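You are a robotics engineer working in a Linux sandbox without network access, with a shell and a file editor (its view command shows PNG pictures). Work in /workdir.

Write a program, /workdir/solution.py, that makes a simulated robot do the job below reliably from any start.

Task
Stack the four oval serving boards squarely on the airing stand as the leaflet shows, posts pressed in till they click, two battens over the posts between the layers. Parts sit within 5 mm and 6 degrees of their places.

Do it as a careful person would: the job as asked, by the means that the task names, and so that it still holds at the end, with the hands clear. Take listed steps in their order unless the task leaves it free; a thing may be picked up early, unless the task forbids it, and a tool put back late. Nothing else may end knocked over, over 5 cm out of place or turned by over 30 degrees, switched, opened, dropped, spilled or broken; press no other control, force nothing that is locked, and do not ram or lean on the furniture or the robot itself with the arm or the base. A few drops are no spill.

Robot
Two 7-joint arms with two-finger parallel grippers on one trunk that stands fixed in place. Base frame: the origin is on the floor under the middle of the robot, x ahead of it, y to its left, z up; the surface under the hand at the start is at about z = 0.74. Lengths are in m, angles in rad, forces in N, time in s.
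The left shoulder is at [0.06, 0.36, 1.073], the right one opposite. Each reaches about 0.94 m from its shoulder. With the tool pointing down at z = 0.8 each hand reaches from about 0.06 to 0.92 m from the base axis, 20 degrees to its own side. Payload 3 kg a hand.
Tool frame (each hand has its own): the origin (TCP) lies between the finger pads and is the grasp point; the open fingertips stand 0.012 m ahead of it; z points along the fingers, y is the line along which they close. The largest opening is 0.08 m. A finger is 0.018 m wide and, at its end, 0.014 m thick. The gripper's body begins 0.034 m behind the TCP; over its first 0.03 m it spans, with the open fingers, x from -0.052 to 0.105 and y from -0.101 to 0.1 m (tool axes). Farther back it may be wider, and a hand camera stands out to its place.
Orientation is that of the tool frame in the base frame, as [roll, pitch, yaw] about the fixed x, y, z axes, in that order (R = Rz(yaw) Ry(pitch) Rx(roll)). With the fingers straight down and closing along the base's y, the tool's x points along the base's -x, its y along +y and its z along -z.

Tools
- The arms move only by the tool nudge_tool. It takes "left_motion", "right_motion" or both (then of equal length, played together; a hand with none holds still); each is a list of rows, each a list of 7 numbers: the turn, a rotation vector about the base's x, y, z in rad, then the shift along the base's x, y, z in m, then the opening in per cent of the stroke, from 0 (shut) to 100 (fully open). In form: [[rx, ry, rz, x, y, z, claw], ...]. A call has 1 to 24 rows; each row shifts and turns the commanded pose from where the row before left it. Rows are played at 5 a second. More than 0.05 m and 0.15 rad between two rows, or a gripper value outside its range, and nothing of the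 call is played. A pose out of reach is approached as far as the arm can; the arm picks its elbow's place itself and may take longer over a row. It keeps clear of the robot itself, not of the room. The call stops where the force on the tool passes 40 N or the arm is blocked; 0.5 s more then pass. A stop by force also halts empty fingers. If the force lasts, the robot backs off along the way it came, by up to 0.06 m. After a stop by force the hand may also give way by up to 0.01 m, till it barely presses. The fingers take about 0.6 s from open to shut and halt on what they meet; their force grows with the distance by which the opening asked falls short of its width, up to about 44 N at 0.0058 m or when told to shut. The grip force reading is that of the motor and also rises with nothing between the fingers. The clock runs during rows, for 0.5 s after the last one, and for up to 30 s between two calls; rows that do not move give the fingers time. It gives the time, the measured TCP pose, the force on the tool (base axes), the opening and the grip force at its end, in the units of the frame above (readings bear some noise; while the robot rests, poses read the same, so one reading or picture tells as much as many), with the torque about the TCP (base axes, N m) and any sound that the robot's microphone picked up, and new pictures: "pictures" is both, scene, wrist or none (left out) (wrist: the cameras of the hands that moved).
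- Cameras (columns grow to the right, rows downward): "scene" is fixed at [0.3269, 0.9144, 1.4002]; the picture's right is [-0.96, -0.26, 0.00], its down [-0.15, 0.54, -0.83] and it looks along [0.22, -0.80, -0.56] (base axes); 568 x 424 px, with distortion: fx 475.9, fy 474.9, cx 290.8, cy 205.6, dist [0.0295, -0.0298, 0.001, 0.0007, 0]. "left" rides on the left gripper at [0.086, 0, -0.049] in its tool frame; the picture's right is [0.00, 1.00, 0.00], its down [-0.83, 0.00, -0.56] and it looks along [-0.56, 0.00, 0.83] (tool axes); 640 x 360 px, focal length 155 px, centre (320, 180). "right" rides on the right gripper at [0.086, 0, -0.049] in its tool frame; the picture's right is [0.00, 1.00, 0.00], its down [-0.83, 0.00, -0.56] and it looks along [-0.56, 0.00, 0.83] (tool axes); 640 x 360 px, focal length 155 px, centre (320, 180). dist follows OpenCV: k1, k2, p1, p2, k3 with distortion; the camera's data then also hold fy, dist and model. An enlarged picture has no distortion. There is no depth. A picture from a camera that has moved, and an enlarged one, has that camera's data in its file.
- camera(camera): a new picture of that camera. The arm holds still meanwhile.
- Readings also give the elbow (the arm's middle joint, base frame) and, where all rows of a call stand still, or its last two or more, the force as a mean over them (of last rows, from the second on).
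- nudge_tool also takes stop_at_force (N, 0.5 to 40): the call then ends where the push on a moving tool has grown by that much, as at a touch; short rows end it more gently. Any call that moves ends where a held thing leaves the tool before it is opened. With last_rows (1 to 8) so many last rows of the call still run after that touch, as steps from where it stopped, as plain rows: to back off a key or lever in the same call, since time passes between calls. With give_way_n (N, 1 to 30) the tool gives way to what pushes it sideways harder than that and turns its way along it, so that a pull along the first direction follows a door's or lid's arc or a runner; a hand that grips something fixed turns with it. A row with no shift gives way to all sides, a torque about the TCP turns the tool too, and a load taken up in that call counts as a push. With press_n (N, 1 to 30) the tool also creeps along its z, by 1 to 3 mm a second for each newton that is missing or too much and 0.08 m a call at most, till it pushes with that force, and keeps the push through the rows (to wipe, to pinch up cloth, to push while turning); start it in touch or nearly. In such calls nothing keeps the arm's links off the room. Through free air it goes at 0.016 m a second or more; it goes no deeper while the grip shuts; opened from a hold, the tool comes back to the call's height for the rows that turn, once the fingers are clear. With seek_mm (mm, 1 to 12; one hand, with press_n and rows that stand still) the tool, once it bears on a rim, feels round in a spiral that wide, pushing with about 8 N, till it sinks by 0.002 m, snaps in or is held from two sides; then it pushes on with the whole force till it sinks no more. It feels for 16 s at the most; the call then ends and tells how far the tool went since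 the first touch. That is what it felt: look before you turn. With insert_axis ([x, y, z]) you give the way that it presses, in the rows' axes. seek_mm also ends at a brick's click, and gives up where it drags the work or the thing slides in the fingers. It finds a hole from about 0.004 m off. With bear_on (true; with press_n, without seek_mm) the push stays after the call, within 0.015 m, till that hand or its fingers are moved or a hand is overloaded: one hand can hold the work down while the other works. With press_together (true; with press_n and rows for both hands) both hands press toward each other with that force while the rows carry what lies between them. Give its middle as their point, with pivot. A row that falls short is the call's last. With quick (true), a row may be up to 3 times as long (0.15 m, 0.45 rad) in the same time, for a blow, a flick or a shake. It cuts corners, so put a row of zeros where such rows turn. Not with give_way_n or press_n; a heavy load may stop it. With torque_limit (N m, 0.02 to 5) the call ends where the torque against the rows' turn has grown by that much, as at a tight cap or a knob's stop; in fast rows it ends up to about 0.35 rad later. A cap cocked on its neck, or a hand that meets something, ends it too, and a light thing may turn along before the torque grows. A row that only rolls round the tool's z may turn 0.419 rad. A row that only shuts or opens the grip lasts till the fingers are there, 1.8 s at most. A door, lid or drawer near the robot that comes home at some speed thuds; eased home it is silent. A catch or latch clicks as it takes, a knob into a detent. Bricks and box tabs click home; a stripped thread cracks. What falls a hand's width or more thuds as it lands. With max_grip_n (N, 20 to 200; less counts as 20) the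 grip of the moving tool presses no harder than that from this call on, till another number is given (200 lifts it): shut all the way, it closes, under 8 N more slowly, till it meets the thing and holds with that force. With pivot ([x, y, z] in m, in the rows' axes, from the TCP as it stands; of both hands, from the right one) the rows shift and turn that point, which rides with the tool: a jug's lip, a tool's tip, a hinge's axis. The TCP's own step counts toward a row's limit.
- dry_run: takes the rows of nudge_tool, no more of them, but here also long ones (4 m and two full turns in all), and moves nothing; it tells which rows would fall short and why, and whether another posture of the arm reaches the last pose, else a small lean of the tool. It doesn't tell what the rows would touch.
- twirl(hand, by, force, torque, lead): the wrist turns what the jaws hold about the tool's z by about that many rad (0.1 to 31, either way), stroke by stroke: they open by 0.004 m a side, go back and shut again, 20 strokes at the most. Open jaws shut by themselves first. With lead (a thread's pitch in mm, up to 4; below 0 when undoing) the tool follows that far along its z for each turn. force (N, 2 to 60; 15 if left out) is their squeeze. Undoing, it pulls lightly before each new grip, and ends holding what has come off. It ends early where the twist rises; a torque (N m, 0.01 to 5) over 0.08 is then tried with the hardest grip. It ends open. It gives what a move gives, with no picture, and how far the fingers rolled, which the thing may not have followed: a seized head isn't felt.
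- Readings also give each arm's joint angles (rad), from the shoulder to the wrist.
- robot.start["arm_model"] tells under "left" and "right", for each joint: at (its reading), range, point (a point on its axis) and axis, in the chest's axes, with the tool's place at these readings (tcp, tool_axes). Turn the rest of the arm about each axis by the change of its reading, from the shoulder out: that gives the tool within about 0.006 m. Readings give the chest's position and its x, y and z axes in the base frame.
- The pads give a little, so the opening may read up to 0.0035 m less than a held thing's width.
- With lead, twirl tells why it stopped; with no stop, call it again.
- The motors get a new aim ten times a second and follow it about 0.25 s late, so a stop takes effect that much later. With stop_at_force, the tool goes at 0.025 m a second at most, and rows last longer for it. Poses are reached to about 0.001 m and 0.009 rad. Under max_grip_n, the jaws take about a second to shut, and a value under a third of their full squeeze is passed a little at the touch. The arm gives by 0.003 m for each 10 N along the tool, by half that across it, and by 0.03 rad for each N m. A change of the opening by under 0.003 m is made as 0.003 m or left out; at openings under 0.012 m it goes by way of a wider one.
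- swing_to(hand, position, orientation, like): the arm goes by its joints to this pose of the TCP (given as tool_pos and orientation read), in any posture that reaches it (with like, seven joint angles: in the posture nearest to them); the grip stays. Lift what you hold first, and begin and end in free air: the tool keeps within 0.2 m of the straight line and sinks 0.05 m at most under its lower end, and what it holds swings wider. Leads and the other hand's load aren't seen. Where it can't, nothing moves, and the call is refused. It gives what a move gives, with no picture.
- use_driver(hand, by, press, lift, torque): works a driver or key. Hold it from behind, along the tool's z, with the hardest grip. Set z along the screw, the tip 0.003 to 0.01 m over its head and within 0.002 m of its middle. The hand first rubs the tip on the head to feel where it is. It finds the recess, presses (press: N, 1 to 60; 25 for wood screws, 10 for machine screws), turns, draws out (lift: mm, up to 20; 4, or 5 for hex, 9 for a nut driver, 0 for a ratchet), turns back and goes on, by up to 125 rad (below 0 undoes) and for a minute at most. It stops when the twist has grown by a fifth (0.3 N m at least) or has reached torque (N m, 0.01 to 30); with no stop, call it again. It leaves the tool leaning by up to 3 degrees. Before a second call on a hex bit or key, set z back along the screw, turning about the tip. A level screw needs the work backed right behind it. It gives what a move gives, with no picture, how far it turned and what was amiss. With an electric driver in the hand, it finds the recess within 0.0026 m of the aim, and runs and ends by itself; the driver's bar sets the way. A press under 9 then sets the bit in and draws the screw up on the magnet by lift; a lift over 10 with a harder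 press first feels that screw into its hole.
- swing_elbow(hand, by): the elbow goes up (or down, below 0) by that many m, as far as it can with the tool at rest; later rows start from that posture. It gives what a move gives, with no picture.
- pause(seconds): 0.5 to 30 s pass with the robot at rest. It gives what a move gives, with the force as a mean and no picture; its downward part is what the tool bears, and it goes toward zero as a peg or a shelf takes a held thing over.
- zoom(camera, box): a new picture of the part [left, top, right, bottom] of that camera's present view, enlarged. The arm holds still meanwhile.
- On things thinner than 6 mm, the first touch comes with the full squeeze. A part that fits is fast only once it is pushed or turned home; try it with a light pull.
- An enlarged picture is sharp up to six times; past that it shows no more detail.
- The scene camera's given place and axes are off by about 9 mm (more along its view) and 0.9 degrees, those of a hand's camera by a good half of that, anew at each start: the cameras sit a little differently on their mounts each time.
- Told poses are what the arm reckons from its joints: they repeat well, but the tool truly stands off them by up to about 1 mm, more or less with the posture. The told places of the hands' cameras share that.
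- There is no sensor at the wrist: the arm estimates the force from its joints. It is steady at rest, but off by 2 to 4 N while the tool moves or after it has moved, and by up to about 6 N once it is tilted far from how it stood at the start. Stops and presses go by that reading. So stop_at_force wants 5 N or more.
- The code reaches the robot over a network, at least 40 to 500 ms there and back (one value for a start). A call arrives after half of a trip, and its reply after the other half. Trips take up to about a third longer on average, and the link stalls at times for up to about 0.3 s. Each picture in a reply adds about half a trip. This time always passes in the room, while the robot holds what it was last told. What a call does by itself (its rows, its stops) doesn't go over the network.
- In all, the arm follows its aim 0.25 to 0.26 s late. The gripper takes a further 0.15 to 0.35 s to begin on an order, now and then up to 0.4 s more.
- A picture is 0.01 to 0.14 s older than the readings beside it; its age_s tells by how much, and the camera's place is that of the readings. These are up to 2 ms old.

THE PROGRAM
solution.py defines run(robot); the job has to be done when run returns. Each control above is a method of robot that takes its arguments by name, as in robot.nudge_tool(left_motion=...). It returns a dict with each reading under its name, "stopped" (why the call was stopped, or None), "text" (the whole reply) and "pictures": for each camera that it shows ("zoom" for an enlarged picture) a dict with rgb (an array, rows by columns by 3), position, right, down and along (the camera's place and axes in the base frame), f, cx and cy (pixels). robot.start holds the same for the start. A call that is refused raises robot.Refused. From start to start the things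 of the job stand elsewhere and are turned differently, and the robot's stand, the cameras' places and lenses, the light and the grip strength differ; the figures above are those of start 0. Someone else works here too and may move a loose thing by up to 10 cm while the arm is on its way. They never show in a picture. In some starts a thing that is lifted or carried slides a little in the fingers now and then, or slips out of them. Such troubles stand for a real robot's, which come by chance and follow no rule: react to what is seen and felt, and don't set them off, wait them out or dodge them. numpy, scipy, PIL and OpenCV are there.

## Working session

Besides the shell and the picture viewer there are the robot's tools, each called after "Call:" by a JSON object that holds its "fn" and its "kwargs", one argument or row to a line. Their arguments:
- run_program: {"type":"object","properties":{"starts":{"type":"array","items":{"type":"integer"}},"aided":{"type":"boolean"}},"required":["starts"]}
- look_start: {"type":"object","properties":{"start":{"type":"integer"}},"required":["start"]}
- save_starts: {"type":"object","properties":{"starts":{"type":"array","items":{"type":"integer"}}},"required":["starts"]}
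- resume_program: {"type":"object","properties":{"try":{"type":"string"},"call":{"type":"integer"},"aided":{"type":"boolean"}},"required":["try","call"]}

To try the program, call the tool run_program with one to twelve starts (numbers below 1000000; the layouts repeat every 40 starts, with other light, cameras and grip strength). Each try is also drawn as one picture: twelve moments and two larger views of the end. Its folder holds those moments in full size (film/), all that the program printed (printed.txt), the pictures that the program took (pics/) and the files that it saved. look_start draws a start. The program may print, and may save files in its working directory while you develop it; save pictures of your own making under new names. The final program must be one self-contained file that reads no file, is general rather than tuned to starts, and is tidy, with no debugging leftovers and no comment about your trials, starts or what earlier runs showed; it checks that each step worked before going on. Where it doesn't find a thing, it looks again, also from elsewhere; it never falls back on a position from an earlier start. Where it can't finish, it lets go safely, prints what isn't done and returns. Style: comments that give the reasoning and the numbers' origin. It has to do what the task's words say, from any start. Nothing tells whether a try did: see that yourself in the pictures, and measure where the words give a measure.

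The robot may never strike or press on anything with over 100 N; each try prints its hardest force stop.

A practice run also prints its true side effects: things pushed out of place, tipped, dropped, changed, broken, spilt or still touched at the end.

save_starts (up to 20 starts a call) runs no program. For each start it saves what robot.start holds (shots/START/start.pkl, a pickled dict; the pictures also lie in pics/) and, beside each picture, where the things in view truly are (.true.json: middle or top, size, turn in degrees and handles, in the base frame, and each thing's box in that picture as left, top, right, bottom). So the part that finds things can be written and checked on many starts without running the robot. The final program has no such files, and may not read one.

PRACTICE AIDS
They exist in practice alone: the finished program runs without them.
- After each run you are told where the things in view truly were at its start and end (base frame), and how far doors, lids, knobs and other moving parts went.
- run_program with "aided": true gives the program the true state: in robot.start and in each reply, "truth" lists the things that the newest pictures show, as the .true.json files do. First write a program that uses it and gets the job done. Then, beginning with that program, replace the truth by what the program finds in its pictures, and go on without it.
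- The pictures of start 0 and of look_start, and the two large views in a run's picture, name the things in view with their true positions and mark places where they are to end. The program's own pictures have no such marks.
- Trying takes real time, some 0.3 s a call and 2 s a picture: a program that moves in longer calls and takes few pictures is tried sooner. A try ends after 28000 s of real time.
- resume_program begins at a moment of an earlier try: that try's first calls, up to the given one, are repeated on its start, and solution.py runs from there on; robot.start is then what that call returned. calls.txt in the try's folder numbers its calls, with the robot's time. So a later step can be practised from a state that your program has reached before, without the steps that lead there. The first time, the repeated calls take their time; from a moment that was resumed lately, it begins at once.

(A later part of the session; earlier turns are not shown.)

```bash
cd /workdir; cat dev/p1_base.py dev/p2_arm.py
```

```text
"""Stack four serving boards on the airing stand: four posts, then boards with two battens between.

The left hand presses the posts in and lays the boards; either hand threads the battens. Things are
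found in the hand cameras' pictures by fitting their known shapes, and looked at again just before
they are touched, since they may have been moved or may have slid in the fingers.
"""
from functools import cached_property, partial
from itertools import combinations, count, permutations, product

import cv2
import numpy as np
from numpy.lib.stride_tricks import sliding_window_view
from scipy.optimize import least_squares
from scipy.spatial.transform import Rotation

# ----------------------------------------------------------------------------
# Sizes of the kit in metres, measured in calibrated close-up pictures.
# Stand frame: origin on the table under its middle, x along the boards, y along the rails.
# ----------------------------------------------------------------------------
TABLE, TABLE_EDGE = 0.74, 0.3
RAIL_TOP = 0.042
HOLE_X, HOLE_Y = 0.085, 0.0865
CORNERS = np.array([[-1, -1], [1, -1], [-1, 1], [1, 1]]) * [HOLE_X, HOLE_Y]
SOCKET_D, BATTEN_HOLE_D = 0.0108, 0.0158
POST_R, POST_LEN, PEG_LEN = 0.007, 0.159, 0.015
POST_TOP = TABLE + RAIL_TOP - PEG_LEN + POST_LEN        # the top of a post that has clicked home
BATTEN = np.array([0.208, 0.026, 0.020])
BOARD = np.array([0.320, 0.154, 0.018])
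RACK_MIDDLE = TABLE + 0.092                             # the middle of a board on edge in the rack
RACK_PITCH = 0.058
LAYERS = 4
FALLEN = 40                                             # degrees; a post cannot lean further in the holder
UP = np.array([0.0, 0.0, 1.0])


def level(layer):
    """Height above the table of the underside of a layer's board (the lowest is layer 0)."""
    return RAIL_TOP + layer * (BOARD[2] + BATTEN[2])


class Trouble(Exception):
    """A step could not be done."""


class BadGrip(Trouble):
    """The part no longer lies in the fingers as it was taken; it has to be put back and taken anew."""


# ----------------------------------------------------------------------------
# Poses: 4 x 4 matrices. Angles given to these helpers are in degrees.
# ----------------------------------------------------------------------------
inv = np.linalg.inv
norm = np.linalg.norm


def shift(x=0.0, y=0.0, z=0.0):
    T = np.eye(4)
    T[:3, 3] = x, y, z
    return T


def turn(axis, degrees):
    T = np.eye(4)
    T[:3, :3] = Rotation.from_euler(axis, degrees, degrees=True).as_matrix()
    return T


def flat(x, y, yaw, z=TABLE):
    """The pose of a thing that lies level."""
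    return shift(x, y, z) @ turn("z", yaw)


def twist(v):
    """A pose from three shifts and a rotation vector."""
    T = shift(*v[:3])
    T[:3, :3] = Rotation.from_rotvec(v[3:6]).as_matrix()
    return T


def apply(T, points):
    return np.asarray(points, float) @ T[:3, :3].T + T[:3, 3]


def direction(v):
    return np.degrees(np.arctan2(v[1], v[0]))


def tilt(T):
    return np.degrees(np.arccos(np.clip(T[2, 2], -1, 1)))


def wrap(angle, period=360.0):
    return (angle + period / 2) % period - period / 2


def between(A, B):
    """Rotation vector and shift, in base axes, that lead from pose A to pose B."""
    return Rotation.from_matrix(B[:3, :3] @ A[:3, :3].T).as_rotvec(), B[:3, 3] - A[:3, 3]


def apart(A, B):
    return norm(B[:3, 3] - A[:3, 3])


def at_height(T, z):
    return shift(z=z - T[2, 3]) @ T


def swivel(T, degrees):
    """The pose, turned about the vertical through its origin."""
    return shift(*T[:3, 3]) @ turn("z", degrees) @ shift(*-T[:3, 3]) @ T


def hand_down(point, heading=0.0, lean=0.0):
    """Fingers down. At heading 0 the camera is on the robot's side and the jaws close along y.
    A positive lean (about the closing line) lowers the camera and points the fingers away from it."""
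    return shift(*point) @ turn("z", heading) @ np.diag([-1.0, 1, -1, 1]) @ turn("y", -lean)


def heading_of(T):
    return direction(T[:2, 1]) - 90


def box(x, y, z):
    return np.array([[a, b, c] for a in x for b in y for c in z], float)


def around(point, radius, below=0.0, above=0.0):
    return np.asarray(point) + box((-radius, radius), (-radius, radius), (-below, above))


# ----------------------------------------------------------------------------
# The arms
# ----------------------------------------------------------------------------
STROKE = 0.08
CRUISE = 0.99       # an empty hand, or one with a batten, passes 4 cm over the posts
HIGH = 1.09         # a post or a board hangs 0.14 m under the grasp point


class Arm:
    """One arm with its gripper. Rows are relative to the commanded pose, so that is tracked as aim."""

    def __init__(self, robot, side, readings):
        self.robot, self.side, self.readings = robot, side, readings
        self.sign = 1 if side == "left" else -1
        self.shoulder = np.array([0.06, 0.36 * self.sign, 1.073])
        self.aim = self.pose
        self.gap = min(self.opening, STROKE)
        self.heard = ""

    @property
    def pose(self):
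        T = shift(*self.readings[self.side + "_tool_pos"])
        T[:3, :3] = Rotation.from_euler("xyz", self.readings[self.side + "_orientation"]).as_matrix()
        return T

    @property
    def opening(self):
        return self.readings[self.side + "_opening"]

    @property
    def joints(self):
        return list(self.readings[self.side + "_joint angles"])

    def holds(self, width):
        """The pads give, so the opening may read up to 3.5 mm under a held thing's width."""
        return width - 0.004 < self.opening < width + 0.003

    # What the arm can reach

    def bearing(self, point):
        return direction(np.asarray(point)[:2] - self.shoulder[:2])

    def slack(self, T):
        """How far the arm is from being stretched. From the arm's model: the last joint lies 0.21 m
        behind the grasp point and 0.088 m beside the wrist, which gets 0.719 m from the shoulder."""
        way = T[:3, 3] - 0.21 * T[:3, 2] - self.shoulder
        along = way @ T[:3, 2]
        return 0.719 - np.hypot(along, norm(way - along * T[:3, 2]) - 0.088)

    def wrist(self, T):
        """Points on the underside of the wrist, a ball of about 75 mm radius."""
        behind = T[:3, 3] - 0.21 * T[:3, 2]
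        inward = np.cross(T[:3, 2], np.cross(self.shoulder - behind, T[:3, 2]))
        ball = np.vstack([ring(0.075 * np.sin(angle), -0.075 * np.cos(angle)) for angle in (0.3, 0.8, 1.3)])
        return ball + behind + 0.088 * inward / norm(inward)

    def outside(self, T, gap):
        return np.vstack([apply(T, hand_points(gap)), self.wrist(T)])

    def roll(self, T):
        """About the last joint's angle for a hand that points down; it runs from -209 to 119 degrees."""
        return wrap(self.sign * (heading_of(T) - self.bearing(T[:3, 3])) + 45) - 45

    def can_take(self, *poses):
        """Neither stretched nor folded up, which the arm is with its wrist 0.2 m from the shoulder."""
        return all(0.004 < self.slack(T) < 0.47 and -196 < self.roll(T) < 108 for T in poses)

    def within_reach(self, T):
        """The pose, drawn level toward the shoulder if it is too far."""
        inward = np.append(self.shoulder[:2] - T[:2, 3], 0)
        for _ in range(60):
            if self.slack(T) < 0.004:
                T = shift(*0.004 * inward / norm(inward)) @ T
        return T

    # Moving

    def play(self, rows, **options):
        try:
            reply = self.robot.nudge_tool(**{self.side + "_motion": rows}, **options)
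        except self.robot.Refused:
            raise Trouble(f"the {self.side} arm refuses a move") from None
        self.readings.update(reply)
        self.heard += " ".join(line for line in reply["text"].splitlines() if line.startswith("heard"))
        return reply

    def rows(self, goals, step, gaps=None):
        """Rows along straight lines through the goals; a row turns 3 rad for each metre it may go."""
        rows, last, gap = [], self.aim, self.gap
        for k, goal in enumerate(goals):
            spin, way = between(last, goal)
            parts = int(max(1, np.ceil(max(norm(way), norm(spin) / 3) / step)))
            new_gap = gap if gaps is None else gaps[k]
            for width in np.linspace(gap, new_gap, parts + 1)[1:]:
                rows.append([float(v) for v in (*spin / parts, *way / parts, np.clip(100 * width / STROKE, 0, 100))])
            last, gap = goal, new_gap
        return rows

    def run(self, goals, step, gaps=None, **options):
        """Go through the goals; tells whether the arm got to the end."""
        rows = self.rows(goals, step, gaps)
        for first in range(0, len(rows), 24):
            part = rows[first:first + 24]
            reply = self.play(part, **options)
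            self.gap = part[-1][6] * STROKE / 100
            if reply["stopped"] or "out of reach" in reply["text"]:
                self.aim = self.pose
                return False
        self.aim = goals[-1]
        return True

    def move(self, *goals, step=0.04, gaps=None):
        """A move through free air, where the force reads under 10 N even with a board in the hand. The
        arm settles within 3 mm of its aim; more means that a stop has reset the aim, and is made up."""
        for _ in range(3):
            if not self.run(goals, step, gaps) or norm(self.readings[self.side + "_ft_force"]) > 14:
                raise Trouble(f"the {self.side} arm was stopped on its way")
            spin, way = between(self.pose, self.aim)
            if norm(way) < 0.0035 and norm(spin) < 0.02:
                return
            goals, gaps, self.aim = goals[-1:], None, self.pose

    def feel(self, goal, force=7, step=0.002):
        """Move slowly till something is in the way; returns the distance left. The force reading
        wanders by 2 to 4 N in motion, so a stop counts only when a fresh start gains nothing."""
        left = apart(self.pose, goal)
        while not self.run([goal], step, stop_at_force=force):
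            before, left = left, apart(self.pose, goal)
            if left < 0.002 or before - left < 0.002:
                return left
        return 0.0

    def trim(self, local, target):
        """Bring a point of the tool frame over a target. The joints move in steps of about 1 mm at
        the tool, so the corrections are damped and half a millimetre has to do."""
        for gain in (1.0, 0.7, 0.5, 0.4):
            miss = target - apply(self.pose, local)
            if norm(miss[:2]) < 0.0005 and abs(miss[2]) < 0.0012:
                return
            self.move(shift(*gain * miss) @ self.aim)

    def grip(self, gap):
        self.gap = gap
        self.play([[0.0] * 6 + [100 * gap / STROKE]] * 2)

    def route(self, goal, height):
        """Waypoints up to a height and across to over the goal, the hand turning the way its joint allows."""
        first, last = (self.within_reach(at_height(T, max(height, T[2, 3]))) for T in (self.aim, goal))
        by = self.sign * (self.roll(last) - self.roll(first)) + self.bearing(last[:3, 3]) - self.bearing(first[:3, 3])
        rest = Rotation.from_matrix((inv(swivel(first, by)) @ last)[:3, :3]).as_rotvec()
        way = last[:3, 3] - first[:3, 3]
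        parts = np.linspace(0, 1, 2 + int(abs(by) / 30))      # the wrist strays 2 mm at most between them
        return [self.within_reach(shift(*t * way) @ swivel(first, t * by) @ twist([0, 0, 0, *t * rest])) for t in parts]

    def travel(self, goal, height=CRUISE, gap=None, step=0.045):
        if abs(self.joints[2]) > 1.5:       # the shoulder's joints wind up against each other over many moves
            self.park()
        way = self.route(goal, height) + [goal]
        self.move(*way, step=step, gaps=None if gap is None else [self.gap] + [gap] * (len(way) - 1))

    def rise(self, height):
        self.move(self.within_reach(at_height(self.aim, max(height, self.aim[2, 3]))))

    def swing(self, goal, posture):
        """Go by the joints, to the posture nearest the given one; tells whether the arm found a way."""
        try:
            reply = self.robot.swing_to(hand=self.side, position=goal[:3, 3].tolist(), like=posture,
                                        orientation=Rotation.from_matrix(goal[:3, :3]).as_euler("xyz").tolist())
        except self.robot.Refused:
            return False
        self.readings.update(reply)
        self.aim = self.pose if reply["stopped"] else goal
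        if reply["stopped"]:
            raise Trouble(f"the {self.side} arm was stopped in a swing")
        return True

    def park(self):
        """Near its own shoulder, clear of all that the other arm does. This also brings the elbow
        back up, which wanders inward over many straight moves."""
        goal = hand_down([0.38, 0.54 * self.sign, 1.12])
        if apart(self.aim, goal) > 0.01:
            if self.aim[2, 3] < CRUISE - 0.005:
                self.move(at_height(self.aim, CRUISE))
            self.run([self.within_reach(at_height(self.aim, max(HIGH, self.aim[2, 3])))], 0.04)     # as far as it gets
            if not self.swing(goal, [-0.3, -0.7, 0, 2.6, 0, 1.3, -0.3]):
                self.move(*self.route(goal, HIGH))


def hand_points(gap):
    """Points on the outside of the hand, in the tool frame, as far as it comes near things."""
    fingers = [box((-0.009, 0, 0.009), s * (gap / 2 + np.array(y)), z) for s in (-1, 1)
               for y, z in (((0, 0.014), (0.012, -0.011)), ((0.026,), (-0.025,)))]
    body = box((-0.03, 0, 0.029), np.linspace(-0.1, 0.1, 21), (-0.034, -0.06, -0.09))
    lump = box((-0.04, -0.052), (-0.0175, 0, 0.0175), (-0.046, -0.086))
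    stalk = [box((x,), (-0.008, 0, 0.008), (z,)) for x, z in np.linspace((0.03, -0.09), (0.094, -0.048), 17)]
    camera = [box((x,), (-0.016, 0, 0.016), (z,)) for x, z in ((0.094, -0.048), (0.103, -0.06), (0.112, -0.073))]
    wrist = [ring(r, z) for r, z in ((0.045, -0.107), (0.048, -0.15), (0.065, -0.2), (0.065, -0.26))]
    return np.vstack([*fingers, body, lump, *stalk, *camera, *wrist])


def ring(radius, z):
    angles = np.linspace(0, 2 * np.pi, 24, endpoint=False)
    return np.column_stack([radius * np.cos(angles), radius * np.sin(angles), np.full(24, z)])


def clearance(points, obstacles):
    """The least distance from points to obstacles: (level pose, half length, half width, top)."""
    least = 1.0
    for pose, half_x, half_y, top in obstacles:
        beyond = np.column_stack([np.abs(apply(inv(pose), points)[:, :2]) - [half_x, half_y], points[:, 2] - top])
        least = min(least, (norm(np.maximum(beyond, 0), axis=1) + np.minimum(beyond.max(1), 0)).min())
    return least
```

```bash
cd /workdir; sed -n 1,330p dev/p7_job.py
```

```text
# ----------------------------------------------------------------------------
# The job
# ----------------------------------------------------------------------------
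POST_GRIP = 0.141                   # above the peg's end: the fingers take the top 30 mm, the palm clears the top
BATTEN_GRIP = 0.045                 # off the middle, so that the high end of the camera's stalk comes over a post
LAY_TILT = 22                       # leaves room for the lower finger to open
LAY_YAW = 2.5                       # drawing that finger out turns the board by about this
TURNING = [0.55, 0.36, 1.17]        # where a board is turned flat, 12 cm over the rack and the posts
TRIES = 8
# Where a finger can push a laid board, and the rim's outward direction there.
FLANKS = [np.array([[x * BOARD[0] / 2, y * BOARD[1] / 2, 0.008], [x, y, 0]]) for x, y in ((1, 0), (-1, 0), (0, 1), (0, -1))]
SHOULDERS = [np.array([[0.128, 0.0575, 0.008], [0.35, 0.937, 0]]) * [x, y, 1] for x, y in product((1, -1), repeat=2)]


class Job:
    def __init__(self, robot):
        readings = dict(robot.start)
        self.left, self.right = self.arms = [Arm(robot, side, readings) for side in ("left", "right")]
        self.eyes = {arm: Eye(arm, readings["pictures"][arm.side]) for arm in self.arms}
        self.stack = self.working = None
        self.expected = []          # where the next posts, later the next boards, were last seen
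        self.rack = []              # the boards that are left, as obstacles
        self.leaflet = []           # the x of its foot, as seen in each picture of the battens
        self.laid_out = []          # where posts, later battens, have been laid to be taken anew
        self.blocked = []           # grips at which the hand met something
        self.carrier = None         # the arm that holds a part
        self.held = self.source = self.width = None     # that part in the tool frame, where it lay, its width
        self.held_well = False      # whether it is held so that it can go on the stack
        self.troubled = False       # whether an attempt at the present step has failed
        self.upright = None         # how to swing a board back on edge: the hand's pose after, before, its joints before
        self.flip = 0               # which way round the held batten is to lie

    # Handling any part

    def use(self, arm):
        """One arm works at a time."""
        for other in self.arms:
            if other is not arm:
                other.park()
        self.working = arm
        return arm, self.eyes[arm]

    def feel_down(self, arm, goal, grip):
        """Gently, since not everything on the table is known; a grip that proves blocked is remembered."""
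        if arm.feel(goal, step=0.003) > 0.003:
            self.blocked.append(grip)
            raise Trouble("the hand met something on the way down")

    def is_blocked(self, grip):
        return any(apart(grip, other) < 0.04 and norm(between(grip, other)[0]) < 0.2 for other in self.blocked)

    def close_on(self, arm, grip, part, widths, way=UP):
        """The last 35 mm go straight down to the part, which has one of the given widths."""
        self.feel_down(arm, shift(*0.035 * way) @ grip, grip)
        self.feel_down(arm, grip, grip)
        gap = arm.gap
        arm.grip(0)
        self.width = next((width for width in widths if arm.holds(width)), None)
        if self.width is None:
            arm.grip(gap)
            raise Trouble("the grip missed")
        self.carrier, self.held, self.source, self.held_well = arm, inv(arm.pose) @ part, part, False

    def see_held(self, views, shape, spread, reaches):
        """Measure the held part's place anew; tells how far it has slid (m) and turned (degrees) in the fingers."""
        arm = self.carrier
        if not arm.holds(self.width):
            raise Trouble("a part has slipped out")
        pivot = arm.pose @ self.held
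        pivot[:3, 3] = arm.pose[:3, 3]
        local = inv(pivot) @ arm.pose @ self.held
        pose, share = fit_shape(views, placed(local, shape), pivot, spread, reaches)
        if share < 0.3:
            raise BadGrip("a part is not to be seen in the fingers")
        self.held = inv(arm.pose) @ pose @ local
        spin, way = between(pivot, pose)
        return norm(way), np.degrees(norm(spin))

    def let_go(self, gap):
        self.carrier.grip(gap)
        self.carrier = self.upright = None

    def put_down(self, place):
        """Set the held part down at a place, as far as it goes, and take the hand away."""
        arm, goal = self.carrier, place @ inv(self.held)
        if self.upright:
            arm.move(at_height(arm.aim, TURNING[2]), self.upright[0], step=0.02)
            if not arm.swing(*self.upright[1:]):
                raise Trouble("the arm finds no way to turn a board back on edge")
            self.upright = None
        if norm((goal - arm.aim)[:2, 3]) > 0.004:
            arm.travel(shift(z=0.075) @ goal, HIGH, step=0.03)
        arm.feel(shift(z=-0.002) @ goal)
        self.let_go(self.width + 0.012)
        arm.rise(CRUISE)

    def roomy(self, options, obstacles, also=np.eye(4)):
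        """Of some (pose, gap), those that an arm reaches with room round its hand, also when the
        pose is moved as given; as (arm, pose, gap), the roomiest first."""
        def room(arm, T, gap):
            return min(clearance(arm.outside(pose, gap), obstacles + self.rack) for pose in (T, also @ T))

        rated = [(min(room(arm, T, gap), 0.015), (arm, T, gap))
                 for arm in sorted(self.arms, key=lambda arm: arm is not self.working) for T, gap in options
                 if arm.can_take(T, also @ T, at_height(T, CRUISE))]
        return [choice for room, choice in sorted(rated, key=lambda option: -option[0]) if room >= 0.003]

    def ready(self, choices):
        """The first of the roomy choices, with its arm made ready."""
        if not choices:
            raise Trouble("there is no room for the hand")
        self.use(choices[0][0])
        return choices[0]

    # Getting to know the scene

    def find_stand(self):
        arm, eye = self.use(self.left)
        for y in (0.15, 0.0, 0.3):
            eye.go_over([0.6, y, TABLE], 0.4)
            view = eye.look()
            eye.learn_grey(view)
            pose = find_stand(view)
            if pose is not None:
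                eye.calibrate([pose], SOCKETS, SOCKET)
                middle = apply(pose, [0, 0, RAIL_TOP])
                arm.park()
                eye.go_over(middle, 0.3)
                pose = find_stand(eye.look(around(middle, 0.17)))
            if pose is not None:
                # Of the two equal ways round, the one whose -y side the left hand comes to best.
                self.stack = Stack(pose @ turn("z", 180 * (abs(wrap(direction(pose[:, 1]) - 40)) > 90)))
                return
        raise Trouble("the stand was not found")

    def calibrate_right_camera(self):
        self.laid_out = []
        self.eyes[self.right].calibrate(self.look_for_battens(), BATTEN_HOLES, BATTEN_HOLE)
        self.leaflet = []
        self.right.park()

    # Posts

    def look_for_posts(self, eye):
        """The loose posts; those that lean come first, as they may rest against the others. They are sought
        behind the stand, then all round it, and more steeply for one that lies behind something."""
        places = [(apply(self.stack.pose, [0, 0, 0.07]) + [x, y, 0], lean) for x, y, lean in (
            (0.18, 0.03, 20), (0.18, 0.15, 20), (0.18, -0.08, 20), (0.13, 0.15, 5), (0.13, -0.08, 5), (-0.08, 0.15, 5), (-0.08, -0.1, 5))]
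        for target, lean in [(pose[:3, 3], 10) for pose in self.laid_out] + places:
            views = eye.look_round(target, (50, 17, -17, -50) if lean == 20 else (80, 25, -25, -80), lean)
            posts = sorted(find_posts(views, target, self.stack.placed_shape()), key=lambda pose: (-tilt(pose), -pose[1, 3]))
            if posts:
                return posts
            self.laid_out = []
        raise Trouble("no post was found")

    def post_grips(self, arm, post, others, leans, places=(POST_GRIP,)):
        """Grips with room round the hand, the best first, as (turn about the post's axis, hand in the frame
        so turned). The fingertips can take a lying post up to 11 mm above its axis."""
        obstacles = self.stack.obstacles() + self.rack + loose_post_obstacles(others) + [(np.eye(4), 2, 2, TABLE)]
        turns = sorted(range(0, 360, 15), key=lambda by: abs(wrap(heading_of(post @ turn("z", by)) - arm.bearing(post[:3, 3]))))
        for raised, lean, along, by in product((0, 0.004, 0.008, 0.011), leans, places, turns):
            frame = post @ turn("z", by)
            grip = shift(z=raised) @ frame @ hand_down([0, 0, along], 0, lean)
            if (tilt(grip) > 125 and not self.is_blocked(grip) and arm.can_take(grip, shift(z=0.06) @ grip)
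                    and min(clearance(arm.outside(shift(z=z) @ grip, 0.024), obstacles) for z in (0, 0.03)) > 0.001):
                yield by, inv(frame) @ grip

    def take_post(self):
        """With the most upright grip that also reaches the socket; beyond 50 degrees the camera loses sight of the peg."""
        arm, eye = self.use(self.left)
        posts = self.expected or self.look_for_posts(eye)
        socket = self.stack.pose @ post_place(self.stack.posts)
        socket = flat(*socket[:2, 3], arm.bearing(socket[:3, 3]), socket[2, 3] + 0.05)
        for k, post in enumerate(posts):
            self.expected = posts[:k] + posts[k + 1:]
            laid_out = any(apart(post, spot) < 0.15 for spot in self.laid_out)
            if tilt(post) < FALLEN or laid_out:
                for by, local in self.post_grips(arm, post, self.expected, (15, 25, 35, 50)):
                    if arm.can_take(socket @ local):
                        return self.lift_post(arm, post @ turn("z", by), local)
            if not laid_out and self.lay_out_post(arm, post, self.expected):
                self.expected = []
                return self.take_post()
        raise Trouble("no post can be taken")

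    def lay_out_post(self, arm, post, others):
        """A fallen post is taken any way it can be and laid along the table's edge, where there is room
        to see which end is its peg and to lean the hand for a proper grip. Tells whether that was done."""
        self.rack = self.rack or rack_obstacles(self.look_for_boards(self.eyes[arm]))
        middle = flat(TABLE_EDGE + 0.05, self.stack.pose[1, 3], 0, TABLE + POST_R)
        for by, local in self.post_grips(arm, post, others, (90, 75, 105, 60, 120), (0.08, 0.11, 0.05, 0.14, 0.025)):
            for way in (90, -90):
                spot = middle @ turn("z", way) @ turn("y", 90) @ shift(z=-POST_LEN / 2) @ turn("z", by)
                if by % 180 == 0 and arm.can_take(spot @ local):
                    self.lift_post(arm, post @ turn("z", by), local)
                    self.put_down(spot)
                    self.laid_out = [middle]
                    return True
        return False

    def lift_post(self, arm, post, local):
        closing = (post @ local)[:3, 1]
        way = UP - closing * closing[2]         # down between the open fingers, however the post leans
        above = shift(*0.06 * way) @ post @ local
        arm.travel(at_height(above, max(above[2, 3], CRUISE - 0.05)), gap=0.024 if tilt(post) > FALLEN else 0.03)
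        self.feel_down(arm, above, post @ local)
        view = self.eyes[arm].look(post_axis(post)[:, None] + around([0, 0, 0], 0.025))
        stands, leans = tilt(post) < FALLEN, 1 < tilt(post) < FALLEN
        post, share = fit_post([view], post, [0.005 * stands, 0.005, 0, 0.05 * leans, 0.05 * leans, 0])
        if share < 0.4:
            raise Trouble("a post is no longer where it was")
        self.close_on(arm, post @ local, post, [2 * POST_R], way)
        # The jaws close further once a post has slid 21 mm, to its tapered top; its peg is then still in the holder.
        full = arm.opening
        arm.move(shift(*0.026 * way) @ arm.aim, step=0.01)
        if arm.opening < full - 0.0007:
            self.let_go(0.03)
            raise Trouble("a post has slid in the fingers")

    def carry_post(self, goal):
        """Low, so that it does not fall far if it slips out; over the other posts where they may be in the way."""
        arm = self.carrier
        way = arm.route(goal, goal[2, 3])
        axes = [post_axis(T @ self.held) for T in [arm.aim] + way]
        swept = np.reshape([np.linspace(a, b, 50) for a, b in zip(axes, axes[1:])], (-1, 3))
        obstacles = self.stack.post_obstacles() + loose_post_obstacles(self.expected) + self.rack
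        if self.stack.posts + len(self.expected) == len(CORNERS) - 1 and clearance(swept, obstacles) > POST_R + 0.008:
            arm.move(*way, step=0.03)
        else:
            arm.travel(goal, HIGH)

    def put_post(self):
        arm, eye = self.use(self.left)

        def socket():
            return apply(self.stack.pose, SOCKETS[self.stack.posts])

        def over(back, up):
            return flat(*hole[:2], arm.bearing(hole), hole[2] + up) @ shift(x=back) @ inv(self.held)

        def see_peg():
            """The peg stands on the rail, so its height is known and a picture tells the rest."""
            self.held = inv(arm.pose) @ at_height(arm.pose @ self.held, hole[2])
            views = [eye.look(), eye.look(around(hole, 0.02, above=0.02))]
            self.see_held(views, POST_SHAPE, [0.002, 0.001, 0, 0.01, 0.05, 0], [0.012, 0.005, 0.002, 0.001])
            return views[1]

        hole = socket()
        self.carry_post(arm.within_reach(hand_down(hole + (POST_GRIP + 0.035) * UP, arm.bearing(hole), 15)))
        self.stack.refit(eye, eye.look(around(self.stack.middle(), 0.15)), placed(arm.pose @ self.held, POST_SHAPE))
        hole = socket()

        # Set the peg on the rail just behind its socket. That tells how far the post may have slid,
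        # and the two show in one picture, so the camera's errors cancel.
        if apart(arm.aim, over(0.012, 0.035)) > 0.03:
            self.carry_post(over(0.012, 0.035))
        arm.move(over(0.012, 0.035))
        if not arm.feel(over(0.012, -0.02), force=6):
            raise Trouble("the peg does not meet the rail")
        hole = hole_middle(see_peg(), hole, SOCKET_D)
        if hole is None:
            raise Trouble("the socket is not to be seen")
        for _ in range(6):
            arm.move(shift(z=0.005) @ arm.aim, step=0.01)
            arm.move(over(0, 0.004), step=0.01)
            arm.trim(self.held[:3, 3], hole + 0.003 * UP)
            arm.feel(shift(z=-0.01) @ arm.aim, force=6)
            if (arm.pose @ self.held)[2, 3] < hole[2] - 0.004:
                break
            see_peg()
        else:
            raise Trouble("a peg does not find its socket")

        # A push fit takes up to 25 N. The way allows for a post that gives in the fingers till its
        # top meets the palm (34 mm), and for the arm's own give of 3 mm for each 10 N.
        arm.heard = ""
        for force in (30, 38):
            if "snap" not in arm.heard:
                arm.run([at_height(arm.aim, POST_TOP - 0.044)], 0.002, stop_at_force=force)
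        if "snap" not in arm.heard:
            raise Trouble("a post does not click")
        self.let_go(0.04)
        self.stack.posts += 1
        arm.move(at_height(arm.aim, CRUISE))

    # Boards

    def look_for_boards(self, eye):
        for y in self.stack.pose[1, 3] + np.array([0.36, 0.28, 0.44]):
            views = []
            for x in (0.56, 0.72):
                eye.go_over([x, y, RACK_MIDDLE], 0.36)
                views.append(eye.look())
            boards = find_boards(views)
            if boards:
                return boards
        raise Trouble("no board was found")

    def board_end(self):
        """Which way the hand leans along the board. The wrist lays a board only with the fingers well
        off the arm's own plane; a stand that is turned far to the left takes the mirrored grip."""
        return -1 if direction(self.stack.pose[:, 1]) > 45 else 1

    def board_grip(self, arm, board):
        """The hand's pose and the board's once it is gripped: 28 mm off the middle, so that the camera's
        stalk passes outside a post. A far board is leant a little toward the robot, as the rack allows."""
        end = self.board_end()
        local = inv(board) @ hand_down(apply(board, [0.028 * end, 0.06, 0]), direction(-end * board[:, 0]), -20 if end > 0 else -25)
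        for tip in (0, 3, 6, 9):
            leaning = board @ shift(y=-BOARD[1] / 2) @ turn("x", tip) @ shift(y=BOARD[1] / 2)
            if arm.slack(shift(z=0.075) @ leaning @ local) > 0.004:
                return leaning @ local, leaning
        raise Trouble("a board is out of reach")

    def see_board(self):
        """The hand clears the posts as long as the board has not slid by more than 10 mm or 10 degrees."""
        slid, turned = self.see_held([self.eyes[self.left].look()], BOARD_SHAPE, [0.002, 0.008, 0.0003, 0.002, 0.002, 0.15],
                                     [0.012, 0.012, 0.008, 0.005, 0.0025, 0.0015])
        if slid > 0.01 or turned > 10:
            raise BadGrip("a board has slid in the fingers")

    def take_board(self):
        arm, eye = self.use(self.left)
        board = (self.expected or self.look_for_boards(eye))[0]
        heading = heading_of(self.board_grip(arm, board)[0])
        arm.travel(arm.within_reach(eye.aimed(board[:3, 3], heading, -19, 0.26)), gap=0.036)
        board, share = fit_board_on_edge(eye.look(), board)
```

```bash
cd /workdir; sed -n 330,720p dev/p7_job.py
```

```text
        board, share = fit_board_on_edge(eye.look(), board)
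        if share < 0.3:
            raise Trouble("a board is no longer where it was")
        self.expected = [board @ shift(z=-k * RACK_PITCH) for k in range(1, LAYERS - self.stack.boards)]
        self.rack = rack_obstacles(self.expected)
        grip, leaning = self.board_grip(arm, board)
        # The far finger has to come down behind the board as it stands; it draws the board over as it shuts.
        leant = apart(board @ shift(y=0.06), leaning @ shift(y=0.06))
        arm.move(shift(z=0.075) @ grip, gaps=[0.036 + 2 * leant])
        self.close_on(arm, grip, leaning, [BOARD[2]])
        arm.move(shift(z=0.075) @ grip, step=0.015)
        self.see_board()

    def lay_pose(self):
        """Where a board is let go: its far edge on the support, the near one raised. It lands within 8 mm.
        Close to the rack it cannot be pushed back from that end, so it is laid toward the other, and
        further if it would brush the boards there; the hand clears the posts up to 30 mm."""
        cramped = clearance(apply(self.stack.pose, [[-BOARD[0] / 2, 0, 0]]), self.rack) < 0.07
        for aside in np.arange(0.008 * cramped, 0.027, 0.002):
            pose = (self.stack.pose @ turn("z", -LAY_YAW * self.board_end()) @ shift(aside, 0.06, level(self.stack.boards))
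                    @ turn("x", -LAY_TILT) @ shift(0, -0.06, BOARD[2] / 2) @ turn("z", 180))
            if min(clearance(points, self.rack) for points, _ in placed(pose, BOARD_SHAPE)) > 0.006:
                break
        return pose

    def put_board(self):
        """The large face looks at the robot in the rack; a turn of the forearm brings it up."""
        arm, eye = self.use(self.left)
        tilted = self.lay_pose()
        over = at_height(tilted @ inv(self.held), TURNING[2])
        if not self.upright:
            arm.rise(HIGH)
            arm.move(shift(*(TURNING - arm.aim[:3, 3])) @ arm.aim, step=0.03)
            before, posture = (arm.aim, arm.joints), [0.6, -0.1, 0, 2.2, -1.7, 0.9, 0.6 if self.board_end() > 0 else -2.4]
            # The arm may find no swing to a pose with its wrist nearly straight; it then turns the rest by rows.
            if not any(arm.swing(swivel(over, by), posture) for by in (0, 30, 45, -30)):
                raise Trouble("the arm finds no way to turn a board flat")
            self.upright = arm.aim, *before
        arm.move(over)
        self.see_board()
        goal = tilted @ inv(self.held)
        arm.move(at_height(goal, 1.02), step=0.02)
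        if arm.feel(shift(z=-0.005) @ goal, step=0.004) > 0.012:
            raise BadGrip("a board does not go down between the posts")
        # The board sinks with the lower finger as the jaws open slowly, and slides off it as the hand draws back.
        arm.run([arm.aim] * 6, 0.01, gaps=[0.02, 0.03, 0.04, 0.05, 0.065, STROKE])
        self.carrier = self.upright = None
        self.stack.boards += 1
        back = -arm.aim[:3, 2] * [1, 1, 0] / np.cos(np.radians(LAY_TILT))
        arm.feel(shift(*0.04 * back) @ arm.aim, force=10, step=0.004)
        out = shift(*0.03 * back + 0.015 * UP) @ arm.aim
        arm.move(out, step=0.01)
        arm.move(at_height(out, 1.02))
        arm.rise(1.12)
        arm.park()

    def see_top_board(self):
        """The top board's place, and how it lies off that."""
        arm, eye = self.use(self.left)
        eye.go_over(self.stack.middle(), 0.27)
        view = eye.look(around(self.stack.middle(), 0.19))
        self.stack.refit(eye, view, top_board=False)
        place = self.stack.pose @ board_place(self.stack.boards - 1)
        pose, share = fit_shape([view], BOARD_SHAPE, place, [0.01, 0.01, 0.001, 0.005, 0.005, 0.05],
                                [0.03, 0.02, 0.01, 0.005, 0.002], parts_above(self.stack.placed_shape(), place[2, 3] + 0.01))
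        if share < 0.5:
            raise Trouble("a board does not lie flat between the posts")
        return place, inv(place) @ pose

    def square_board(self):
        """Push the top board by its rim till it is well within 5 mm and 6 degrees. What a push leaves
        over is the difference between the arm's and the camera's idea of a place; the next allows for it."""
        bias, pushed = np.zeros(3), None
        for pushes in range(9):
            place, off = self.see_top_board()
            miss, yaw = norm(off[:2, 3]), abs(direction(off[:, 0]))
            if miss < (0.002 if pushes < 4 else 0.003) and yaw < (3 if pushes < 4 else 4):
                return

            def excess(spot):
                return (apply(off, spot[0]) - spot[0]) @ spot[1]

            if pushed is not None:
                bias += np.clip(excess(pushed), -0.003, 0.003) * pushed[1]
            # Pushes on the shoulders turn it, once it lies about right lengthwise; those on the flanks shift it.
            turning = [spot for spot in SHOULDERS if yaw > 3 and abs(off[0, 3]) < 0.008 and excess(spot) > 0.003]
            shifting = [spot for spot in FLANKS if excess(spot) > 0.0012]
            for k, spot in enumerate(sorted(turning, key=excess)[::-1] + sorted(shifting, key=excess)[::-1]):
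                if self.push(apply(place, spot[0] - bias), -place[:3, :3] @ spot[1], excess(spot) + norm(bias)):
                    pushed = spot if k >= len(turning) else None
                    break
            else:
                break
        if miss > 0.0045 or yaw > 5:
            raise Trouble("a board cannot be set square")

    def push(self, point, inward, distance):
        """Push the top board's rim in to a point with the outside of a finger; tells whether there was room."""
        options = []
        for (by, gap), lean in product(((0, 0), (180, 0), (90, 0), (-90, 0), (90, STROKE), (-90, STROKE)), (0, -20, 20)):
            T = hand_down(point, direction(inward) + by, lean)
            tips = apply(T, box((-0.009, 0.009), (-gap / 2 - 0.014, gap / 2 + 0.014), (0, 0.012)))
            options.append((shift(*-inward * ((tips - point) @ inward).max()) @ T, gap))
        back = shift(*-(distance + 0.006) * inward)
        choices = self.roomy(options, self.stack.post_obstacles(), also=back)
        if not choices:
            return False
        arm, goal, gap = self.ready(choices)
        arm.travel(shift(z=0.035) @ back @ goal, gap=gap)
        if arm.feel(back @ goal, step=0.003) < 0.003:
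            arm.feel(goal, force=12)
            arm.move(back @ goal, step=0.01)
        arm.rise(CRUISE)
        return True

    # Battens

    def look_for_battens(self):
        """Those that lie flat, the nearest first. They are sought where one has been laid out, then to the stand's right."""
        eye = self.use(self.right)[1]
        places = [0, self.stack.pose[1, 3]] + np.array([[0.62, -0.27], [0.5, -0.35], [0.7, -0.35], [0.5, -0.15], [0.42, 0.05]])
        for x, y in [spot[:2, 3] for spot in self.laid_out[-1:]] + list(places):
            eye.go_over([x, y, TABLE], 0.4)
            view = eye.look(around([x, y, TABLE], 0.27))
            eye.learn_grey(view)
            battens = find_battens(view)
            if battens and not (self.laid_out and battens[0][0, 3] > TABLE_EDGE + 0.13):
                foot = leaflet_behind(view, battens[-1])
                self.leaflet += [foot] if foot else []
                return battens
            self.laid_out = []
        raise Trouble("no batten was found")

    def look_again(self, arm, batten):
        view = self.eyes[arm].look()
        pose, share = max((fit_batten(view, batten, placed(turn("x", roll), BATTEN_SHAPE)) for roll in (0, 90)),
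                          key=lambda fit: fit[1])
        if share < 0.4 or apart(pose, batten) > 0.004:
            raise Trouble("a batten is no longer where it was")
        return pose

    def rake(self, batten):
        """The gripper's body reaches 0.1 m over a batten's side, so one that lies along the leaflet's
        foot is drawn away from it with the fingertips. Tells whether that was the case."""
        along = abs(batten[1, 0]) > 0.9 and batten[2, 3] < TABLE + BATTEN[2]
        if not (along and self.leaflet and np.median(self.leaflet) - batten[0, 3] < 0.085):
            return False
        away = flat(*batten[:2, 3], wrap(direction(batten[:2, 1]), 180))
        options = [(away @ hand_down([0.0255, 0, 0.0215], 0, lean), 0.04) for lean in (12, 20, 28)]
        arm, behind, gap = self.ready(self.roomy(options, self.stack.obstacles()))
        arm.travel(shift(z=0.06) @ behind, gap=gap)
        behind = shift(*(self.look_again(arm, batten) - batten)[:3, 3]) @ behind
        arm.move(shift(z=0.03) @ behind)
        if arm.feel(behind, step=0.003) < 0.006:
            arm.feel(shift(*-0.058 * away[:3, 0]) @ arm.aim, force=10, step=0.005)
        arm.rise(CRUISE)
        return True

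    def room_at(self, batten, local, others):
        """The room round a hand at a batten, and the gap that gives most. Other things, up to 0.18 m
        tall, may stand 3 cm beyond the battens' right ends, which lie 0.3 m or more to the right of the stand."""
        x, y, _ = min(apply(batten, [[-0.104, 0, 0], [0.104, 0, 0]]), key=lambda end: end[1])
        beyond = flat(x, min(y, self.stack.pose[1, 3] - 0.3) - 0.08, 0), 0.1, 0.05, TABLE + 0.18
        obstacles = self.stack.obstacles() + batten_obstacles(others) + self.rack + [beyond]
        obstacles += leaflet_obstacles(np.median(self.leaflet)) if self.leaflet else []
        return max((min(clearance(apply(batten @ local, hand_points(gap)), obstacles), (gap - BATTEN[1]) / 2), gap)
                   for gap in (0.03, 0.034, 0.04))

    def batten_plans(self, batten, others, goal, offsets=(BATTEN_GRIP,)):
        """Ways to carry a batten to a goal, as (arm, hand in the batten's frame, gap, turn at the goal). Best
        are those with room, then those that lean the camera up, since they go lowest on the posts."""
        plans, tall = [], self.stack.post_obstacles() + self.rack
        for offset, end, lean in product(offsets, (0, 180), (-20, 0, 15)):
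            local = turn("z", end) @ hand_down([-offset, 0, 0.009], 0, lean)
            room, gap = self.room_at(batten, local, others)
            for arm, flip in product(self.arms, (0, 180)):
                here, there = batten @ local, goal @ turn("z", flip) @ local
                if (room > 0.001 and arm.can_take(here, shift(z=0.1) @ here, there, at_height(there, CRUISE))
                        and clearance(arm.wrist(here), tall) > 0.01 and not self.is_blocked(here)):
                    plans.append((-min(room, 0.005) + abs(lean + 20) * 2e-5, (arm, local, gap, flip)))
        return [plan for _, plan in sorted(plans, key=lambda rated: rated[0])]

    def take_batten(self):
        for _ in range(3):
            if not (self.troubled and self.tidy_a_batten()):
                break
        place = self.stack.pose @ batten_place(self.stack.battens)
        for _ in range(3):
            batten, *others = self.look_for_battens()
            plans = self.batten_plans(batten, others, place)
            if plans or not (self.rake(batten) or self.lay_out_batten(batten, others)):
                break
        if not plans:
            raise Trouble("a batten cannot be taken")
        arm, local, gap, self.flip = plans[0]
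        self.lift_batten(arm, batten, local, gap)
        if self.width != BATTEN[1]:
            raise BadGrip("a batten lies on its side")
        self.see_batten()

    def tidy_a_batten(self):
        """A batten may have slipped out and lie on its side, on the stack or on another. The way from the battens
        to the stack is searched till all that are left are seen to lie flat on the table. Tells whether one was moved."""
        arm, eye = self.use(self.right)
        eye.go_over(self.stack.middle(), 0.27)
        self.stack.refit(eye, eye.look(around(self.stack.middle(), 0.19)))
        lying, (stand_x, stand_y) = [], self.stack.pose[:2, 3]
        for x, y in ((0.68, -0.25), (0.5, -0.25), (stand_x, -0.02), (0.45, -0.05)):
            target = np.array([x, stand_y + y, TABLE + 0.06])
            arm, eye = self.use(self.right)
            views = eye.look_round(target, arm.bearing(target) + np.array([-90, -10, 70, 150]), 5)
            lying = flat_battens(views, lying)
            if len(lying) + self.stack.battens >= 2 * LAYERS - 2:
                break
            known = self.stack.placed_shape() + [part for pose in lying for part in placed(pose, BATTEN_SHAPE)]
            # Pale wood further right than the battens ever lie belongs to other things.
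            fallen = [pose for pose in find_any_battens(views, target, known) if pose[1, 3] > stand_y - 0.4]
            fallen.sort(key=lambda pose: -pose[2, 3])
            for k, batten in enumerate(fallen):
                if self.lay_out_batten(batten, lying + fallen[:k] + fallen[k + 1:]) or self.rake(batten):
                    self.square_board()
                    return True
        return False

    def lay_out_batten(self, batten, others):
        """Lay a batten flat along the table's edge, where both arms reach it and there is room round it.
        Tells whether that was done."""
        place = self.stack.pose @ batten_place(self.stack.battens)
        obstacles = self.stack.obstacles() + batten_obstacles(others + self.laid_out)
        for y, x in product((0, -0.1, 0.1, -0.23, 0.23), (0.08, 0.06)):
            spot = flat(TABLE_EDGE + x, y, 90, TABLE + BATTEN[2] / 2)
            # A batten on its side tips at 38 degrees. Held by its upper 10 mm, it can be rolled
            # by 32 about its near edge before the gripper's body meets the table.
            edge = apply(spot, [0, BATTEN[2] / 2, -BATTEN[2] / 2])
            roll = shift(*edge) @ turn("y", -32) @ shift(*-edge)
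            tipping = self.roomy([(spot @ hand_down([0, 0, 0.018], by), 0.036) for by in (0, 180)], obstacles, roll)
            if tipping and clearance(batten_points(spot), obstacles) > 0.015 and self.batten_plans(spot, others, place):
                for arm, local, gap, flip in self.batten_plans(batten, others, spot, (0, 0.03, -0.03, 0.06, -0.06)):
                    if self.room_at(spot @ turn("z", flip), local, others)[0] > 0.005:
                        self.lift_batten(arm, batten, local, gap)
                        self.laid_out.append(spot)
                        self.put_down(spot @ turn("z", flip))
                        if self.width == BATTEN[2]:
                            self.tip_over(spot, roll, *self.ready(tipping))
                        return True
        return False

    def tip_over(self, batten, roll, arm, grip, gap):
        """Roll a batten that lies on its side, loosen the jaws and let the upper finger push it over."""
        arm.travel(shift(z=0.06) @ grip, gap=gap)
        self.close_on(arm, grip, batten, [BATTEN[2]])
        arm.move(shift(z=0.01) @ grip, shift(z=0.01) @ roll @ grip, step=0.02)
        arm.feel(roll @ grip)
        self.let_go(0.028)
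        arm.feel(shift(x=-0.025) @ arm.aim, step=0.003)
        arm.rise(CRUISE)

    def see_batten(self):
        view = self.eyes[self.carrier].look()
        _, turned = self.see_held([view], BATTEN_SHAPE, [0.003, 0.0005, 0.003, 0.003, 0.08, 0.004],
                                  [0.015, 0.01, 0.005, 0.0025, 0.0015])
        if turned > 8:
            raise BadGrip("a batten has slid in the fingers")
        return view

    def lift_batten(self, arm, batten, local, gap):
        """The jaws' opening tells whether it lies flat or on its side."""
        self.use(arm)
        arm.travel(shift(z=0.06) @ batten @ local, gap=gap)
        batten = self.look_again(arm, batten)
        self.close_on(arm, batten @ local, batten, BATTEN[:0:-1])
        # Its end may lie under the boards' overhang; it is then drawn out lengthwise first.
        slide = next((x for x in sorted(np.arange(-0.06, 0.061, 0.01), key=abs)
                      if clearance(batten_points(batten @ shift(x=x)), self.stack.board_obstacles()) > 0.004), 0)
        self.source = batten @ shift(x=slide)
        out = shift(*slide * batten[:3, 0] + 0.006 * UP) @ arm.aim
        arm.move(shift(z=0.006) @ arm.aim, out, shift(z=0.06) @ out, step=0.01)

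    def put_batten(self):
        arm, eye = self.use(self.carrier)

        def at(underside):
            place = self.stack.pose @ batten_place(self.stack.battens) @ turn("z", self.flip)
            return at_height(place, underside + BATTEN[2] / 2) @ inv(self.held)

        # Halfway between the rail and the stand's middle the camera sees both the batten and the stack.
        inward = self.stack.middle() - at(POST_TOP)[:3, 3]
        arm.travel(arm.within_reach(shift(*0.5 * inward[:2]) @ at(POST_TOP + 0.06)))
        view = self.see_batten()
        self.stack.refit(eye, view, placed(arm.pose @ self.held, BATTEN_SHAPE))
        arm.move(at(POST_TOP + 0.03), at(POST_TOP + 0.008), step=0.02)
        arm.trim(self.held[:3, 3], (at(POST_TOP + 0.006) @ self.held)[:3, 3])
        if arm.feel(shift(z=-0.028) @ arm.aim) > 0.008:
            raise Trouble("a batten does not go over its posts")
        # Down to the board, or as far as the hand clears the posts' tops; it slides the rest.
        rest = TABLE + level(self.stack.battens // 2) + BOARD[2]
        obstacles = self.stack.post_obstacles() + self.rack
        low = next((z for z in np.arange(rest + 0.001, POST_TOP - 0.022, 0.002)
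                    if clearance(apply(at(z), hand_points(0.04)), obstacles) > 0.004), POST_TOP - 0.022)
        arm.feel(at_height(arm.aim, at(low)[2, 3]), force=15, step=0.005)
        self.let_go(0.04)
        self.stack.battens += 1
        arm.move(at_height(arm.aim, CRUISE), step=0.03)

    def seat_batten(self):
        """A batten may stick as it slides down. The fingertips press on its middle and feel its height."""
        place = self.stack.pose @ batten_place(self.stack.battens - 1) @ shift(z=BATTEN[2] / 2 + 0.012)
        options = [(place @ hand_down([0, 0, 0], by, lean), 0) for lean in (0, 15) for by in (45, -45, 135, -135)]
        arm, touch, gap = self.ready(self.roomy(options, self.stack.post_obstacles()))
        arm.travel(at_height(touch, CRUISE), gap=gap)
        arm.move(at_height(touch, min(touch[2, 3] + 0.06, POST_TOP + 0.02)))
        arm.feel(shift(z=-0.008) @ touch, force=10, step=0.003)
        high = arm.pose[2, 3] - touch[2, 3]
        arm.rise(CRUISE)
        if abs(high) > 0.003:
            raise Trouble("a batten does not lie on its board")

    # The whole

    def steps(self):
        """The leaflet's order."""
        numbers = count(1)
        yield "finding the stand", self.find_stand
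        for k in range(len(CORNERS)):
            yield f"post {k + 1}", partial(self.add, next(numbers), self.take_post, self.put_post)
        yield "finding the battens", self.calibrate_right_camera
        for layer in range(LAYERS):
            yield f"board {layer + 1}", partial(self.add, next(numbers), self.take_board, self.put_board)
            yield f"squaring board {layer + 1}", self.square_board
            for k in range(2 * layer, min(2 * layer + 2, 2 * LAYERS - 2)):
                yield f"batten {k + 1}", partial(self.add, next(numbers), self.take_batten, self.put_batten)
                yield f"seating batten {k + 1}", self.seat_batten

    def add(self, number, take, put):
        """Add the part of this number to the stack, going on from wherever an earlier attempt broke off."""
        if self.stack.posts + self.stack.boards + self.stack.battens < number:
            if self.carrier is None:
                take()
                self.held_well = True
            put()

    def recover(self):
        """Back to a state that a step can start from: the hands up, and a part either held well or not at all."""
        if self.carrier:
            self.carrier.grip(0)
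            if self.carrier.opening < 0.003:
                self.carrier = self.upright = None
            elif not (self.held_well and self.carrier.holds(self.width)):
                self.put_down(self.source)
        for arm in self.arms:
            if arm.pose[2, 3] < CRUISE - 0.005:
                arm.feel(at_height(arm.pose, CRUISE), force=15, step=0.01)
            if arm is not self.carrier:
                arm.park()

    def attempt(self, name, step):
        """Tells whether the step was done."""
        self.troubled, self.blocked = False, []
        for _ in range(TRIES):
            try:
                if self.troubled:
                    self.recover()
                step()
                return True
            except Trouble as trouble:
                print(f"{name}: {trouble}")
                self.troubled, self.expected = True, []
                self.held_well &= not isinstance(trouble, BadGrip)
        return False


def run(robot):
    job = Job(robot)
    steps = job.steps()
    for name, step in steps:
        if not job.attempt(name, step):
            print("Not done:", ", ".join([name] + [later for later, _ in steps]))
            break
    job.held_well = False
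    job.attempt("clearing the hands", job.recover)
```

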